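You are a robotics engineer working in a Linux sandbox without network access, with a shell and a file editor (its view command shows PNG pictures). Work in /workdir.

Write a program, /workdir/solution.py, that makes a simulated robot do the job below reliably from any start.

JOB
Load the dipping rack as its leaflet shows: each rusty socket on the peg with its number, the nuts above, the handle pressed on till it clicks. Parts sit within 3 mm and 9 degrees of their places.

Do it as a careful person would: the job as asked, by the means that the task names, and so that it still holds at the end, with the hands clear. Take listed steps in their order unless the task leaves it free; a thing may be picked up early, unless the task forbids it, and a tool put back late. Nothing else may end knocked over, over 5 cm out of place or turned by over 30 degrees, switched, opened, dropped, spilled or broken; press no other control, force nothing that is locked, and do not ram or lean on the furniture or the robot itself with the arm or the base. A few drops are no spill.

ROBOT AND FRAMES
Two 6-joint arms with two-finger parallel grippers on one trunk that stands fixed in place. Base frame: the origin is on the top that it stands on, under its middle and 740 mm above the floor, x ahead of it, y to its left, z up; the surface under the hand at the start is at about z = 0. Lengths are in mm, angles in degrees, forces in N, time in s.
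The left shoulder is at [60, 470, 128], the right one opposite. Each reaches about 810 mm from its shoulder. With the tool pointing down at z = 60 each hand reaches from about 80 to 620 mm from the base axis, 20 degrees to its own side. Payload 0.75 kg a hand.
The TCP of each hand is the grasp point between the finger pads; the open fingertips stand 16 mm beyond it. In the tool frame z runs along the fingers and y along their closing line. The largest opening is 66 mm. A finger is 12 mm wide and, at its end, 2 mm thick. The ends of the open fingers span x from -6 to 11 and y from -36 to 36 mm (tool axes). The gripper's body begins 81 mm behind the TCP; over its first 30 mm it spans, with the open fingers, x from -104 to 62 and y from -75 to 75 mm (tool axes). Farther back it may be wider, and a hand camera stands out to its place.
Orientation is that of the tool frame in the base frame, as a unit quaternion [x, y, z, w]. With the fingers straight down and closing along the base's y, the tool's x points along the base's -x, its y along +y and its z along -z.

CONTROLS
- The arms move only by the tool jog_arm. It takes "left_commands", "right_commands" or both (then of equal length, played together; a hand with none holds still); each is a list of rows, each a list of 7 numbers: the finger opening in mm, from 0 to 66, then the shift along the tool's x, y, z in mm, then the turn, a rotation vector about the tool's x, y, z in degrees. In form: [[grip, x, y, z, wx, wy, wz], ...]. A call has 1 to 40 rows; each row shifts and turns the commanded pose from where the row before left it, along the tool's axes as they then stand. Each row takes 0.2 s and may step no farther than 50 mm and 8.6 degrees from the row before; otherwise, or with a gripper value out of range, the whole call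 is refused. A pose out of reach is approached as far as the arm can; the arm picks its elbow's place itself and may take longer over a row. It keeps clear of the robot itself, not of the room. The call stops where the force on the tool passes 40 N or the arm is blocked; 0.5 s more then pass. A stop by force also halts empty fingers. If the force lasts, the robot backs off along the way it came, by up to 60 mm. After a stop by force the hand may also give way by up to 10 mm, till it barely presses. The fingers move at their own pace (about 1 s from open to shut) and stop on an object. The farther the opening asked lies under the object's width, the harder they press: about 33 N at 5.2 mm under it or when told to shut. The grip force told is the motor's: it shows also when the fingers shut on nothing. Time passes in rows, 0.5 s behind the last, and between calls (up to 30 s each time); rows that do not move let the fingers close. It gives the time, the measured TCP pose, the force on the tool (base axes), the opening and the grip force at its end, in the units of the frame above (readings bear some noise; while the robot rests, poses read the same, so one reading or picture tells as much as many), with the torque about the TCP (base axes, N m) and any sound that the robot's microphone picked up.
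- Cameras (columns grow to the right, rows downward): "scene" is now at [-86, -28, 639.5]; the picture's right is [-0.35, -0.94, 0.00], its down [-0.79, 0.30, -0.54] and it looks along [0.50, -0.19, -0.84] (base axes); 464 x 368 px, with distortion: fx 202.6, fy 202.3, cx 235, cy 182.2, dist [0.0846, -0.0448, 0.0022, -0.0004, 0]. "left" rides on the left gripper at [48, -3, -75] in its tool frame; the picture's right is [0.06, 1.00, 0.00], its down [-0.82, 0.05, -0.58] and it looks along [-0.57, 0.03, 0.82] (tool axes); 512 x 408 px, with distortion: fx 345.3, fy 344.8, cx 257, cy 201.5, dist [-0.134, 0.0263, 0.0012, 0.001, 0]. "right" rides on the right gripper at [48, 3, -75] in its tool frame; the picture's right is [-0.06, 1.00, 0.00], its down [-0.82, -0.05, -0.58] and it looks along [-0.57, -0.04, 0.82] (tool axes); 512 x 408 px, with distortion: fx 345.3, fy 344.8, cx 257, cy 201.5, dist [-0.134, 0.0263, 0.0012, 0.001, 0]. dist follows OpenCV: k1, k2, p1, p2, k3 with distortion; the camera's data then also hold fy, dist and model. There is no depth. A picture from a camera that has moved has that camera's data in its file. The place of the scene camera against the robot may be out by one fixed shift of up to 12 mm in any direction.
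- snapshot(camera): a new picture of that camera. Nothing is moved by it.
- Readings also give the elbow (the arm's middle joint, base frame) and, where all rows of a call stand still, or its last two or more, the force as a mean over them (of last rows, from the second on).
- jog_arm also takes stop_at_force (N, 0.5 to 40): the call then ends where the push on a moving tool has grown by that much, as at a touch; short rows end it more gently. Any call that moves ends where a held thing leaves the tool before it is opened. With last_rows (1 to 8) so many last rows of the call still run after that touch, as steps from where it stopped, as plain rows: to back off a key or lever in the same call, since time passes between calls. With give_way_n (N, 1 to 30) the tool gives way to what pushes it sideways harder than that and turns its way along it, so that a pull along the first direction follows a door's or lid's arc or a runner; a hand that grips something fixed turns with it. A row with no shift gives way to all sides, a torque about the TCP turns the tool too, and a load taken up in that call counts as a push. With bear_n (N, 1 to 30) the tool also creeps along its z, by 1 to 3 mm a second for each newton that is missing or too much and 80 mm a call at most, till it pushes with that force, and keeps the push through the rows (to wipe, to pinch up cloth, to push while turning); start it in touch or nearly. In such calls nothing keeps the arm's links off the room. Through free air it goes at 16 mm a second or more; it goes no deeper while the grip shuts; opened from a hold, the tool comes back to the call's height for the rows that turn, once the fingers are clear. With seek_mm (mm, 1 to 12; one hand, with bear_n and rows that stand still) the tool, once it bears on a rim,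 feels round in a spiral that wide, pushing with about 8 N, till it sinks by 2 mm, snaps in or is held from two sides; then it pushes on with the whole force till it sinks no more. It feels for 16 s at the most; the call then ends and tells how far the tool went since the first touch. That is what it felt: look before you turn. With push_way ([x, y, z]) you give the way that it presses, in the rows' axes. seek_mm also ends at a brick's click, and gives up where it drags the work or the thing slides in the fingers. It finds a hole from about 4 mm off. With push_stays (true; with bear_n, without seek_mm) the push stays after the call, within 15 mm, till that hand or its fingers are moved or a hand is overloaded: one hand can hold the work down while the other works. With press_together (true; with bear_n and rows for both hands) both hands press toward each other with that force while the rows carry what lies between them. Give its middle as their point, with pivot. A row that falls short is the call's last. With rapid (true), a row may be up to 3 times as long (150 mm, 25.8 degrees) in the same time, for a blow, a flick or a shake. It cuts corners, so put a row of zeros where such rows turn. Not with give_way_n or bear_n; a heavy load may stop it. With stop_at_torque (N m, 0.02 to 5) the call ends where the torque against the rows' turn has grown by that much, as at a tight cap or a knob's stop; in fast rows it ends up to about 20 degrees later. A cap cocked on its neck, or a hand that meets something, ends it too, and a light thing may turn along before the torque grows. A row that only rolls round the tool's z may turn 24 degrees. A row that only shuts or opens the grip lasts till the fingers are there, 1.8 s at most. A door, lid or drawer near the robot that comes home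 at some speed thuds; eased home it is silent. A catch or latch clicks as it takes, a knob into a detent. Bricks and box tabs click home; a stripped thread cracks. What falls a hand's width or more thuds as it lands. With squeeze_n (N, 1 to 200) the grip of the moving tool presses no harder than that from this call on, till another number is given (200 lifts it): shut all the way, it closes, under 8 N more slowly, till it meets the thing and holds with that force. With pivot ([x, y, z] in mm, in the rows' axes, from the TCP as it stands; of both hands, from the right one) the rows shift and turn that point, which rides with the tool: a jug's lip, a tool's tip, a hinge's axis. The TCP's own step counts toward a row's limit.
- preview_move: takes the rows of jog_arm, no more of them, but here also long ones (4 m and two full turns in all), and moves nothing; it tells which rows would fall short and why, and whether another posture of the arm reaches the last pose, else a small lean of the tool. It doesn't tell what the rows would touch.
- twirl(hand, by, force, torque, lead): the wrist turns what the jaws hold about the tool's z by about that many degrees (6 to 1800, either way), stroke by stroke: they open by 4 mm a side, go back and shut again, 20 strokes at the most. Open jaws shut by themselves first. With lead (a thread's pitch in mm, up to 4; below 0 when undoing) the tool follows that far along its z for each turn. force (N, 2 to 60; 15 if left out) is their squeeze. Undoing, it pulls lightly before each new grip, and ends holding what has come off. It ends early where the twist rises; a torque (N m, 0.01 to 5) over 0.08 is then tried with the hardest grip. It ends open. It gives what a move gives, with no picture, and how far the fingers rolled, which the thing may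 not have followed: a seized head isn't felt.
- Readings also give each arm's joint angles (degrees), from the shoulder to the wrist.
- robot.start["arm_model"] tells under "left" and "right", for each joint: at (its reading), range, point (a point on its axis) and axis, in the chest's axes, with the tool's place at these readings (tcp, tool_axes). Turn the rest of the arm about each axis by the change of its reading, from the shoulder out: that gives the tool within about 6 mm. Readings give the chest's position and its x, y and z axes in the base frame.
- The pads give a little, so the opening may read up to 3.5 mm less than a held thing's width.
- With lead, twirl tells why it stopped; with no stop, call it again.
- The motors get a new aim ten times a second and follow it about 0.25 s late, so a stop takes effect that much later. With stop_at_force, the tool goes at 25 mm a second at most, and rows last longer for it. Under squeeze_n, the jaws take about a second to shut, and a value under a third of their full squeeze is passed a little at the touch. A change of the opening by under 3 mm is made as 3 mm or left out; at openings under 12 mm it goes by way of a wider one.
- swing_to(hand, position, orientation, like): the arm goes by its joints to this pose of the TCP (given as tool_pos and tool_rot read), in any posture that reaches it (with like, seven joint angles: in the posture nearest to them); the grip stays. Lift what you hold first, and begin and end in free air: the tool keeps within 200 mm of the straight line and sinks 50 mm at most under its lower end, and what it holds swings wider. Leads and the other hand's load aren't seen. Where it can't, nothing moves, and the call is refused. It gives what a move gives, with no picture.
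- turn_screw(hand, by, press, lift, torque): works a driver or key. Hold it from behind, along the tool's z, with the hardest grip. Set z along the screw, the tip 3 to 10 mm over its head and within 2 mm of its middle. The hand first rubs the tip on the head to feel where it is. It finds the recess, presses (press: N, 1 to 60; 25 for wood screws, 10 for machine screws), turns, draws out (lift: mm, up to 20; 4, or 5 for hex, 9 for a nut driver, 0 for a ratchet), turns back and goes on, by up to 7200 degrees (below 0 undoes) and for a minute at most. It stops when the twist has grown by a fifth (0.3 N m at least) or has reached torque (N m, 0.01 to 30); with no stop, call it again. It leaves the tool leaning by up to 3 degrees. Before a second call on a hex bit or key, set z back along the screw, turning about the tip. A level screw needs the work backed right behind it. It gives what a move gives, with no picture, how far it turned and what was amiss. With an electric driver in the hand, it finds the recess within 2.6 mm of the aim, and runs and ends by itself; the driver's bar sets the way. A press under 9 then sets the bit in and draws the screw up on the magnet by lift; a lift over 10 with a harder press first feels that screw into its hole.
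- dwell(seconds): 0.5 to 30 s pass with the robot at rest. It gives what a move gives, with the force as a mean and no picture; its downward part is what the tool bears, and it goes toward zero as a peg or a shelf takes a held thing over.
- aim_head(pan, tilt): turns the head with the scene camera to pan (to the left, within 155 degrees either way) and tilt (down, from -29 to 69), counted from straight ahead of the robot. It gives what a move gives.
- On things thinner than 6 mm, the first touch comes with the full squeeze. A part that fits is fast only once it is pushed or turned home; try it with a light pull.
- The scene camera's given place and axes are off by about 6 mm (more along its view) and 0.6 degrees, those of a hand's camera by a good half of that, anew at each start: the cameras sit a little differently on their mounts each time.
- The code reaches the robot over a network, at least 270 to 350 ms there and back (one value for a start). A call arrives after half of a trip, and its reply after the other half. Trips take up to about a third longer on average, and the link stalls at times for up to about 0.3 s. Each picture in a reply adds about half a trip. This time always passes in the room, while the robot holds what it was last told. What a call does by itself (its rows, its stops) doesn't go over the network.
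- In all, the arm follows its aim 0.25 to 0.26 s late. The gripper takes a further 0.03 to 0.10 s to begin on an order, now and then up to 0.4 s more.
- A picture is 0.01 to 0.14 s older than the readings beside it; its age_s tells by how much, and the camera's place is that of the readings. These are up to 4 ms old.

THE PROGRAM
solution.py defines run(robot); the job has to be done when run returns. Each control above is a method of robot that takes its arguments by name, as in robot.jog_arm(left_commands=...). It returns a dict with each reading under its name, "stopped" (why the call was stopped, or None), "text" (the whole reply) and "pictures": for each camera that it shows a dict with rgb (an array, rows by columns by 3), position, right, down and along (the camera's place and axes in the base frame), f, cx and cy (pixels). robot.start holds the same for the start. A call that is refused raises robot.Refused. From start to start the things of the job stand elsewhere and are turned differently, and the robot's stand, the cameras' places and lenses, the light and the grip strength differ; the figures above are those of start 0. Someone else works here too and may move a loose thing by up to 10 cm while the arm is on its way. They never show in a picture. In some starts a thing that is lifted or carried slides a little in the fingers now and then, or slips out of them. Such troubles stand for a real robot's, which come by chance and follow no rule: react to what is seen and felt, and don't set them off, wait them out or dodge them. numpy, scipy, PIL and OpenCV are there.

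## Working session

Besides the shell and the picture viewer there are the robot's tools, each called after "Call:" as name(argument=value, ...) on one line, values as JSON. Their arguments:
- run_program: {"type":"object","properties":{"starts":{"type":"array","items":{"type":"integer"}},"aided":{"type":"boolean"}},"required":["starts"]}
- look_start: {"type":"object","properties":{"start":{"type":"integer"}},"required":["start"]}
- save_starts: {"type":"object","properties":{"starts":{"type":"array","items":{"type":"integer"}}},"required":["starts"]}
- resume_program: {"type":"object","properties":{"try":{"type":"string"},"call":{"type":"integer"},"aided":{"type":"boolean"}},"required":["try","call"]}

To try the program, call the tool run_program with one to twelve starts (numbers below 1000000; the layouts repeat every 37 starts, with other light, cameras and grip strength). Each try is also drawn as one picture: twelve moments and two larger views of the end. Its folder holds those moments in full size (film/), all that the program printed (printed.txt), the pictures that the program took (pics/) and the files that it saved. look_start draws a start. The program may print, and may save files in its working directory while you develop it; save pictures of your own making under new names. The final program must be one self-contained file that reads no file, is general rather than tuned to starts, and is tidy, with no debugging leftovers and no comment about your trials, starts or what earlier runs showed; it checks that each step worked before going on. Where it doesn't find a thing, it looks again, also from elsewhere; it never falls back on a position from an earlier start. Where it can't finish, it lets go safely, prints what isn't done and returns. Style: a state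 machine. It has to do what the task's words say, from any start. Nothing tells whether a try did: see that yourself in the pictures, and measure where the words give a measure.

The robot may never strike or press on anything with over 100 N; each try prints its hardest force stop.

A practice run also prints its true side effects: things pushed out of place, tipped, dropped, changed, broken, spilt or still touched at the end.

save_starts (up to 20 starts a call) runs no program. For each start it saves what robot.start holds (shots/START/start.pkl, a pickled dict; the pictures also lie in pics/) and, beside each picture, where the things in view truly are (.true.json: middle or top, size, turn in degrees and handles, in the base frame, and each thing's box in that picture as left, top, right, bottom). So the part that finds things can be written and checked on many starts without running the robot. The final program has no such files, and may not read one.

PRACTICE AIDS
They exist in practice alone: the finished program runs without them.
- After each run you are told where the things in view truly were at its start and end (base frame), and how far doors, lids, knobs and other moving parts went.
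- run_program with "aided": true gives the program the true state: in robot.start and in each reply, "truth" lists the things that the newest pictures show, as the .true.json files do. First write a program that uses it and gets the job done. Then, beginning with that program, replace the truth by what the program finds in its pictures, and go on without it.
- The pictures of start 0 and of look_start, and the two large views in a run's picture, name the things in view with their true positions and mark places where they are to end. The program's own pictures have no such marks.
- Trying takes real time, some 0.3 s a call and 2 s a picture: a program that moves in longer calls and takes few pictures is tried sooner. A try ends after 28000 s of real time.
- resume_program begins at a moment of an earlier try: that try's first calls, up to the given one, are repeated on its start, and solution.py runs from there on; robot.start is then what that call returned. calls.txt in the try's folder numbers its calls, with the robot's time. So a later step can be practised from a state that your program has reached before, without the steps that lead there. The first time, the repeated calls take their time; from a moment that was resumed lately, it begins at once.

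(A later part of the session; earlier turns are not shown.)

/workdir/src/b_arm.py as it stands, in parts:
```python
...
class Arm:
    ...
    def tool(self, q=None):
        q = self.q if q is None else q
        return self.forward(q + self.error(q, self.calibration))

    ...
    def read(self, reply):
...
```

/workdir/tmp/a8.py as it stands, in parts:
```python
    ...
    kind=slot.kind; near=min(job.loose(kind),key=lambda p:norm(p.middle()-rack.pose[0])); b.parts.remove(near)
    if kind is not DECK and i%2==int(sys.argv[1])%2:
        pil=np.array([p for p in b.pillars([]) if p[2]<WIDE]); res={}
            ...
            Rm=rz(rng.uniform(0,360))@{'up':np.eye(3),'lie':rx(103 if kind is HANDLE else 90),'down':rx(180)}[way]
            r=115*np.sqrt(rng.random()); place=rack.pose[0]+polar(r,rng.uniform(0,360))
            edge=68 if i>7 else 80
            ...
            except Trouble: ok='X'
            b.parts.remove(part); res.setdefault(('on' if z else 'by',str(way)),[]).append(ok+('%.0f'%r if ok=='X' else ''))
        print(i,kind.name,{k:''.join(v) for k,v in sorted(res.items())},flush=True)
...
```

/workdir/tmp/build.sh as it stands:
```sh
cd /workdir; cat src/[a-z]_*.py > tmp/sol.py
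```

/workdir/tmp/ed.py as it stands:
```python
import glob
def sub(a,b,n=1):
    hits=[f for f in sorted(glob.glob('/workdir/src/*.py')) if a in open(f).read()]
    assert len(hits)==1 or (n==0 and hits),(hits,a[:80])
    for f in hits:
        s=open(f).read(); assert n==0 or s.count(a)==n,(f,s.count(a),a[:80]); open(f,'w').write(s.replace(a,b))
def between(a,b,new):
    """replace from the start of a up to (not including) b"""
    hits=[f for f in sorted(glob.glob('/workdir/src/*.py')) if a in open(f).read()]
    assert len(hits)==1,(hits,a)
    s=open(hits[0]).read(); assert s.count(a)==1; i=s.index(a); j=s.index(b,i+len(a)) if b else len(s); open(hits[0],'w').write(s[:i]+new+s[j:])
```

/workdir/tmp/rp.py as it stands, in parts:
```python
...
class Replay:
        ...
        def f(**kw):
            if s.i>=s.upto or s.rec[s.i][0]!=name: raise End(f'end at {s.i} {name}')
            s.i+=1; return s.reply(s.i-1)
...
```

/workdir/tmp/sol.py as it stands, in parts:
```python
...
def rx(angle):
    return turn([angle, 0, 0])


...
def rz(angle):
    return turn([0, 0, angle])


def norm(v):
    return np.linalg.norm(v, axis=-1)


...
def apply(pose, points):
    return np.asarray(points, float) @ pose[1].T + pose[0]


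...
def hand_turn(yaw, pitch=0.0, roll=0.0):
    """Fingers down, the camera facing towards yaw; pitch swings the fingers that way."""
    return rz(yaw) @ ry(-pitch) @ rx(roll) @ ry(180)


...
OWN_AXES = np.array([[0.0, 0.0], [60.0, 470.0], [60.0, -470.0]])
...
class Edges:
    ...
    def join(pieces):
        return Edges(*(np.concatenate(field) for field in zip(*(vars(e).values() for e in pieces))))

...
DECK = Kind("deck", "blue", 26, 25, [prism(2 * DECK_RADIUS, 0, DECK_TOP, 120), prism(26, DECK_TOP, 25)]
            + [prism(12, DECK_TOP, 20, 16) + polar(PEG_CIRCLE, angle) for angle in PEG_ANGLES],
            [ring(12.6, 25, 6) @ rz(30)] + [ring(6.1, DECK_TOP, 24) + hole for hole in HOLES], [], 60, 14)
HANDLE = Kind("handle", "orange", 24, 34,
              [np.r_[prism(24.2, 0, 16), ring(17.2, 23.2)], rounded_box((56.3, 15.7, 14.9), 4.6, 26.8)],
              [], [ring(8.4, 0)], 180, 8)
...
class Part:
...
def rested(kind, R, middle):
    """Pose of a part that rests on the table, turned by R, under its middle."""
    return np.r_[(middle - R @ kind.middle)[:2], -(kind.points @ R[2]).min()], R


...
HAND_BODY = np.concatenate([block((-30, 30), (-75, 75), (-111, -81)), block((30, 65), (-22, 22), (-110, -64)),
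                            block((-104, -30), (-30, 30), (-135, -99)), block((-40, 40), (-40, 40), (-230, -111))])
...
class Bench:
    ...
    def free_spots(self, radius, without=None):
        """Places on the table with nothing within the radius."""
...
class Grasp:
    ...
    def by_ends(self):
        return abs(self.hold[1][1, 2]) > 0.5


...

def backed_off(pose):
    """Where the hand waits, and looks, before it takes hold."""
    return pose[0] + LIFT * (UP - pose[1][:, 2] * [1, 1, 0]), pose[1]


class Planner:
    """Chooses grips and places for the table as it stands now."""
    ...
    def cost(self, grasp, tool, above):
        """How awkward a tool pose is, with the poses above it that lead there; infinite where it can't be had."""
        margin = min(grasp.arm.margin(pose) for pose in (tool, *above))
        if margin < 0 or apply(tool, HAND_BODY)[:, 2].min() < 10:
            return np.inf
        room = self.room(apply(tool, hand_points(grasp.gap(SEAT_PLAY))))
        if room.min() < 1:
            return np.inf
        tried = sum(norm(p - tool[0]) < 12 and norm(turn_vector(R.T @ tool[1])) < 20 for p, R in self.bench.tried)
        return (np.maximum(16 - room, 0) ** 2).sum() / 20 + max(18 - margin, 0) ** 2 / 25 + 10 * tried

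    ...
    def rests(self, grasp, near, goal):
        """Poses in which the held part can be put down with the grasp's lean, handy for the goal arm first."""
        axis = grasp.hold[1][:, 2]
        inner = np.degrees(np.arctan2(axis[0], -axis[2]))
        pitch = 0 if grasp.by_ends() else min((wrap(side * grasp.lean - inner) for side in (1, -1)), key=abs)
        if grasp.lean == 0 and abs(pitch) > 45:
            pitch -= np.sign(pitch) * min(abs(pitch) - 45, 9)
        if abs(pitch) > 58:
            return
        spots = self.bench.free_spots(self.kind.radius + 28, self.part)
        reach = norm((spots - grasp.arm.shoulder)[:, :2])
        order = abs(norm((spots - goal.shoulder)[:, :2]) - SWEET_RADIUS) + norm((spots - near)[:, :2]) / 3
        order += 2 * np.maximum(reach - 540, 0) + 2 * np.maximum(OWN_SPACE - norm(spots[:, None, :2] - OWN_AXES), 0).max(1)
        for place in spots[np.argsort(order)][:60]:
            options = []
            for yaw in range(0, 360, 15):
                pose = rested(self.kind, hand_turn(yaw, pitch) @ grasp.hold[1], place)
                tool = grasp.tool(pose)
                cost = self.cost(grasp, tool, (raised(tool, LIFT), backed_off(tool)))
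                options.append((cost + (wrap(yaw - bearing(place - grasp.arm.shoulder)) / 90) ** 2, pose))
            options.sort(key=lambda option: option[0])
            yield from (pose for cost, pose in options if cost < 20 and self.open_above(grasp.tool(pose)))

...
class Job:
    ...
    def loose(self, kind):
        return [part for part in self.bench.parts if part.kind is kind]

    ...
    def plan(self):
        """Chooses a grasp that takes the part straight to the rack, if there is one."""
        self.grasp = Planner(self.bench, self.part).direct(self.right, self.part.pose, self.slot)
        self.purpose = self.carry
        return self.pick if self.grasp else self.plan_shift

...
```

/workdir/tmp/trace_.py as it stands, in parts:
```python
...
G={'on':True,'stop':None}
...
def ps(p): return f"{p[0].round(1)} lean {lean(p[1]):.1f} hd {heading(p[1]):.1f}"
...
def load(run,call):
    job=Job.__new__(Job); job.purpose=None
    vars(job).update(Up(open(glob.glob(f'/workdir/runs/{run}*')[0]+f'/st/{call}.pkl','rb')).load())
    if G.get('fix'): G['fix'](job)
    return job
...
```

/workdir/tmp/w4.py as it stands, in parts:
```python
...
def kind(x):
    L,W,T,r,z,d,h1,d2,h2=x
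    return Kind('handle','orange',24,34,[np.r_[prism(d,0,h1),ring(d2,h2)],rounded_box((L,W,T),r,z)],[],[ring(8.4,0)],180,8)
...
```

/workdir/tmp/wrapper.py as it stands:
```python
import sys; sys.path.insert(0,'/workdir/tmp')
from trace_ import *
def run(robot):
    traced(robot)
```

```bash
cd /workdir/tmp; grep -h "  parts" ../runs/02[56]*/out.txt | python -c "
import sys,collections
want=collections.Counter({'collar':1,'deck':1,'handle':1,'nut':6,'tube':1,**{f'socket {n}':1 for n in (12,14,17,19,22,24)}})
for l in sys.stdin:
    c=collections.Counter(eval(l[l.index('[',3):])); print(dict(want-c),dict(c-want),end=' ; ')
"; sed -i 's/kind=slot.kind; near=.*/kind=slot.kind; b.parts=[p for p in b.parts if p not in job.loose(kind)[:1]]/' a8.py; timeout 550 python a8.py 0 > o0 & timeout 550 python a8.py 1 > o1; wait; echo; sort -n o0 o1 | tail -11
```

```text
{} {} ; {} {} ; {} {} ; {} {} ; {} {} ; {} {} ; {} {} ; {} {} ; {'socket 14': 1} {'socket 12': 1} ; {} {} ; {} {} ; {} {} ; {} {} ; {'collar': 1} {'tube': 1} ; {} {} ; {} {} ; {'socket 14': 1} {} ; {} {} ; {} {} ; {} {} ; {} {} ; 
0 tube {('by', 'lie'): 'oooooooooo', ('by', 'up'): 'ooooooo', ('on', 'lie'): 'ooooo', ('on', 'up'): 'oo'}
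1 socket 24 {('by', 'down'): 'oooo', ('by', 'lie'): 'ooooo', ('by', 'up'): 'oooooo', ('on', 'down'): 'ooooo', ('on', 'lie'): 'oo', ('on', 'up'): 'oo'}
2 socket 22 {('by', 'down'): 'o', ('by', 'lie'): 'oooooooooooo', ('by', 'up'): 'oooo', ('on', 'down'): 'oo', ('on', 'lie'): 'ooo', ('on', 'up'): 'oo'}
3 socket 19 {('by', 'down'): 'o', ('by', 'lie'): 'ooooooooooooooo', ('on', 'down'): 'o', ('on', 'lie'): 'ooo', ('on', 'up'): 'oooo'}
4 socket 17 {('by', 'down'): 'oooooo', ('by', 'lie'): 'oooooooooo', ('by', 'up'): 'oo', ('on', 'down'): 'ooo', ('on', 'lie'): 'X72oo'}
5 socket 14 {('by', 'down'): 'oooo', ('by', 'lie'): 'oooooooooo', ('by', 'up'): 'oo', ('on', 'down'): 'ooo', ('on', 'lie'): 'ooo', ('on', 'up'): 'oo'}
9 nut {('by', 'lie'): 'oo', ('by', 'up'): 'oooooooooo', ('on', 'lie'): 'ooooo', ('on', 'up'): 'ooooooo'}
11 nut {('by', 'lie'): 'ooooo', ('by', 'up'): 'ooooooooo', ('on', 'lie'): 'oooo', ('on', 'up'): 'oooooo'}
13 nut {('by', 'lie'): 'oooo', ('by', 'up'): 'ooooooooooooooooo', ('on', 'up'): 'oX32o'}
15 handle {('by', 'lie'): 'oX114oooX115X112ooooooo', ('by', 'up'): 'oooooooo', ('on', 'lie'): 'o', ('on', 'up'): 'X59'}
```

```bash
cd /workdir/tmp; cat o0 | cut -c1-100; sed -i 's/i%2==int(sys.argv\[1\])%2/i in eval(sys.argv[2])/; s/<24:/<int(sys.argv[3]):/' a8.py;  sed -i 's/r=115\*np.sqrt/r=float(sys.argv[4])*np.sqrt/' a8.py; timeout 400 python a8.py 0 "(6,)" 24 76 > o0 & timeout 400 python a8.py 1 "(5,14)" 20 76 > o1; wait; echo; sort -n o0 o1
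```

```text
0 tube {('by', 'lie'): 'oooooooooo', ('by', 'up'): 'ooooooo', ('on', 'lie'): 'ooooo', ('on', 'up'): 
2 socket 22 {('by', 'down'): 'o', ('by', 'lie'): 'oooooooooooo', ('by', 'up'): 'oooo', ('on', 'down'
4 socket 17 {('by', 'down'): 'oooooo', ('by', 'lie'): 'oooooooooo', ('by', 'up'): 'oo', ('on', 'down

5 socket 14 {('on', 'down'): 'ooooooo', ('on', 'lie'): 'ooX27o', ('on', 'up'): 'ooooooooo'}
14 collar {('on', 'lie'): 'X57oX22oooooo', ('on', 'up'): 'ooooooooooo'}
```

```bash
cd /workdir/tmp; sed "s/b.parts.remove(part); res/print(way,round(r),ok,'%.0f'%time.process_time(),flush=True); b.parts.remove(part); res/" a8.py > a9.py; timeout 200 python a9.py 0 "(6,)" 24 76
```

```text
(no output)
```

```bash
cd /workdir/tmp; cat > a10.py <<'E'
import faulthandler; faulthandler.dump_traceback_later(25,exit=True)
exec(open('a9.py').read())
E
python a10.py 0 "(6,)" 24 76 2>&1 | tail -20; python - <<'E'
from rp import *
class R:
    Refused=Exception
    def preview_move(s,**k): return {}
G['robot']=R()
RUN='026_start44'
c=sorted(int(f.split('/')[-1][:-4]) for f in glob.glob(f'/workdir/runs/{RUN}/st/*.pkl'))[0]
job=load(RUN,c); print([ (s.kind.name) for s in job.slots])
E
```

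```text
Timeout (0:00:25)!
Thread 0x00007f2acd4a3780 (most recent call first):
  File "/workdir/tmp/sol.py", line 26 in turn
  File "/workdir/tmp/sol.py", line 38 in ry
  File "/workdir/tmp/sol.py", line 157 in chain
  File "/workdir/tmp/sol.py", line 178 in error
  File "/workdir/tmp/sol.py", line 193 in joints
  File "/workdir/tmp/sol.py", line 199 in margin
  File "/workdir/tmp/sol.py", line 1306 in <genexpr>
  File "/workdir/tmp/sol.py", line 1306 in cost
  File "/workdir/tmp/sol.py", line 1397 in rests
  File "/workdir/tmp/sol.py", line 1406 in righting
  File "/workdir/tmp/sol.py", line 1413 in handy_rests
  File "/workdir/tmp/sol.py", line 1421 in relay
  File "/workdir/tmp/sol.py", line 1764 in plan_shift
  File "<string>", line 25 in <module>
  File "/workdir/tmp/a10.py", line 2 in <module>
['tube', 'socket 24', 'socket 22', 'socket 19', 'socket 17', 'socket 14', 'socket 12', 'deck', 'nut', 'nut', 'nut', 'nut', 'nut', 'nut', 'collar', 'handle']
```

```bash
cd /workdir/tmp; cat > a10.py <<'E'
import faulthandler; faulthandler.dump_traceback_later(40,exit=True)
from rp import *
o=Planner.rests
def rests(s,grasp,near,goal):
    axis=grasp.hold[1][:,2]; t=time.process_time(); n=0
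    for p in o(s,grasp,near,goal):
        if n==0: print('rests',grasp.lean,grasp.by_ends(),'inner %.0f'%np.degrees(np.arctan2(axis[0],-axis[2])),'first after %.1f'%(time.process_time()-t),flush=True)
        n+=1; yield p
    print('rests',grasp.lean,grasp.by_ends(),'inner %.0f'%np.degrees(np.arctan2(axis[0],-axis[2])),n,'%.1f'%(time.process_time()-t),grasp.hold[0].round(1),ps(s.part.pose),flush=True)
Planner.rests=rests
exec(open('a9.py').read())
E
python a10.py 0 "(6,)" 24 76 2>&1 | head -30
```

```text
rests 90 False inner -140 0 0.7 [10.9  0.   1.6] [ 350.1 -166.3   35.5] lean 180.0 hd 0.0
rests 90 False inner 138 0 0.7 [-5.2  0.   1.9] [ 350.1 -166.3   35.5] lean 180.0 hd 0.0
rests 90 False inner 138 0 0.7 [-5.2  0.   1.9] [ 350.1 -166.3   35.5] lean 180.0 hd 0.0
rests 90 False inner -140 0 0.7 [10.9  0.   1.6] [ 350.1 -166.3   35.5] lean 180.0 hd 0.0
rests 90 False inner -140 0 0.7 [10.9 -0.   1.6] [ 350.1 -166.3   35.5] lean 180.0 hd 0.0
rests 90 False inner 138 0 0.7 [-5.2  0.   1.9] [ 350.1 -166.3   35.5] lean 180.0 hd 0.0
rests 90 False inner -140 0 0.7 [10.9  0.   1.6] [ 350.1 -166.3   35.5] lean 180.0 hd 0.0
rests 90 False inner 138 0 0.7 [-5.2 -0.   1.9] [ 350.1 -166.3   35.5] lean 180.0 hd 0.0
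rests 90 False inner 138 0 0.7 [-5.2  0.   1.9] [ 350.1 -166.3   35.5] lean 180.0 hd 0.0
rests 90 False inner -140 0 0.7 [10.9  0.   1.6] [ 350.1 -166.3   35.5] lean 180.0 hd 0.0
rests 90 False inner 138 0 0.7 [-5.2  0.   1.9] [ 350.1 -166.3   35.5] lean 180.0 hd 0.0
rests 90 False inner 138 0 0.8 [-5.2  0.   1.9] [ 350.1 -166.3   35.5] lean 180.0 hd 0.0
rests 90 False inner -140 0 0.9 [10.9 -0.   1.6] [ 350.1 -166.3   35.5] lean 180.0 hd 0.0
rests 90 False inner -140 0 0.8 [10.9  0.   1.6] [ 350.1 -166.3   35.5] lean 180.0 hd 0.0
rests 90 False inner -140 0 0.8 [10.9  0.   1.6] [ 350.1 -166.3   35.5] lean 180.0 hd 0.0
rests 180 False inner 156 first after 0.0
rests 90 False inner 138 0 0.7 [-5.2  0.   1.9] [ 350.1 -166.3   35.5] lean 180.0 hd 0.0
rests 90 False inner -140 0 0.7 [10.9  0.   1.6] [ 350.1 -166.3   35.5] lean 180.0 hd 0.0
rests 90 False inner -140 0 0.7 [10.9 -0.   1.6] [ 350.1 -166.3   35.5] lean 180.0 hd 0.0
rests 90 False inner 138 0 0.7 [-5.2  0.   1.9] [ 350.1 -166.3   35.5] lean 180.0 hd 0.0
rests 90 False inner -140 0 0.7 [10.9  0.   1.6] [ 350.1 -166.3   35.5] lean 180.0 hd 0.0
rests 90 False inner -140 0 0.7 [10.9  0.   1.6] [ 350.1 -166.3   35.5] lean 180.0 hd 0.0
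rests 90 False inner 138 0 0.7 [-5.2  0.   1.9] [ 350.1 -166.3   35.5] lean 180.0 hd 0.0
rests 90 False inner -140 0 0.7 [10.9  0.   1.6] [ 350.1 -166.3   35.5] lean 180.0 hd 0.0
rests 90 False inner 138 0 0.7 [-5.2  0.   1.9] [ 350.1 -166.3   35.5] lean 180.0 hd 0.0
rests 90 False inner 138 0 0.7 [-5.2  0.   1.9] [ 350.1 -166.3   35.5] lean 180.0 hd 0.0
rests 90 False inner 138 0 0.7 [-5.2  0.   1.9] [ 350.1 -166.3   35.5] lean 180.0 hd 0.0
rests 90 False inner 138 0 0.7 [-5.2 -0.   1.9] [ 350.1 -166.3   35.5] lean 180.0 hd 0.0
rests 90 False inner -140 0 0.7 [10.9  0.   1.6] [ 350.1 -166.3   35.5] lean 180.0 hd 0.0
rests 90 False inner -140 0 0.7 [10.9 -0.   1.6] [ 350.1 -166.3   35.5] lean 180.0 hd 0.0
```

```bash
cd /workdir/tmp; cat > e.py <<'E'
from ed import *
sub('''        if grasp.lean == 0 and abs(pitch) > 45:
            pitch -= np.sign(pitch) * min(abs(pitch) - 45, 9)
        if abs(pitch) > 58:
            return
''','''        pitch -= np.sign(pitch) * np.clip(abs(pitch) - 45, 0, 9)
        if abs(pitch) > 58 or too_low(grasp.tool(rested(self.kind, hand_turn(0, pitch) @ grasp.hold[1], near))):
            return
''')
sub('''        if margin < 0 or apply(tool, HAND_BODY)[:, 2].min() < 10:''','''        if margin < 0 or too_low(tool):''')
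sub('''def backed_off(pose):''','''def too_low(tool):
    return apply(tool, HAND_BODY)[:, 2].min() < 10


def backed_off(pose):''')
E
python e.py; bash build.sh; timeout 280 python a9.py 0 "(6,)" 30 76 | tr '\n' ';' > o0 &
cat > a11.py <<'E'
from rp import *
exec(open('a7.py').read().split("G['robot']=rob")[0].split('import re')[1])
G['robot']=R(); RUN=sys.argv[1]
c=sorted(int(f.split('/')[-1][:-4]) for f in glob.glob(f'/workdir/runs/{RUN}/st/*.pkl'))[0]
job=load(RUN,c); b=job.bench; rack=job.rack; job.holding=False
rng=np.random.default_rng(c+int(RUN[-2:])); out=[]
for i,slot in enumerate(job.slots):
    kind=slot.kind; b.parts=[p for p in b.parts if p not in job.loose(kind)[:1]]; out=[]
    for way in (['up','lie','down'] if kind.number else ['up'] if kind is DECK else ['up','lie']+['down']*(kind is HANDLE)) if i not in(9,10,11,12) else []:
      for k in range(int(sys.argv[2])):
        spots=b.free_spots(kind.radius+3); spots=spots[(spots[:,0]>40)&(spots[:,0]<540)&(norm(spots[:,None,:2]-OWN_AXES).min(1)>65)]
        place=spots[rng.integers(len(spots))]
        Rm=rz(rng.uniform(0,360))@{'up':np.eye(3),'lie':rx(103 if kind is HANDLE else 90),'down':rx(180)}[way]
        job.part=part=Part(kind,rested(kind,Rm,place)); b.parts.append(part); t=time.process_time()
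        try: s=job.plan(); s=s if s==job.pick else s(); ok='o'
        except Trouble: ok=f' X{way}{place[:2].round()} '
        t=time.process_time()-t
        b.parts.remove(part); out.append(ok+(f'({way} {t:.0f}s)' if t>8 else ''))
    if out: print(i,kind.name,''.join(out),flush=True)
    rack.load.append(Part(kind,slot.pose))
E
timeout 500 python a11.py 026_start46 5; wait; cat o0
```

```text
0 tube oooooooooo
1 socket 24 ooooooooooooooo
2 socket 22 ooooooooooooooo
3 socket 19 ooooooooooooooo
4 socket 17 ooooooooooooooo
5 socket 14 oooo Xup[  80. -360.] oooooooooo
6 socket 12 ooooooooooooooo
7 deck ooooo
8 nut oooooooooo
13 nut oooooooooo
14 collar oooooooooo
15 handle ooooooooooooooo
down 73 o 1;lie 70 o 1;down 71 o 1;up 76 o 2;lie 65 o 2;lie 72 o 2;lie 57 o 2;lie 62 X 2;lie 71 o 2;down 73 o 2;lie 73 o 3;down 66 o 3;up 27 o 4;lie 74 o 4;up 70 o 4;lie 72 o 5;lie 69 o 5;down 21 X 5;lie 74 o 5;lie 75 o 5;down 71 o 5;lie 64 o 6;up 73 o 6;lie 75 o 6;lie 75 o 6;up 33 X 7;up 54 o 7;lie 47 X 7;down 22 X 8;lie 70 o 8;6 socket 12 {('on', 'down'): 'ooooX21oX22', ('on', 'lie'): 'ooooX62ooooooooooX47o', ('on', 'up'): 'ooooX33o'};
```

```bash
cd /workdir; cp tmp/wrapper.py solution.py
```

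```text
(no output)
```

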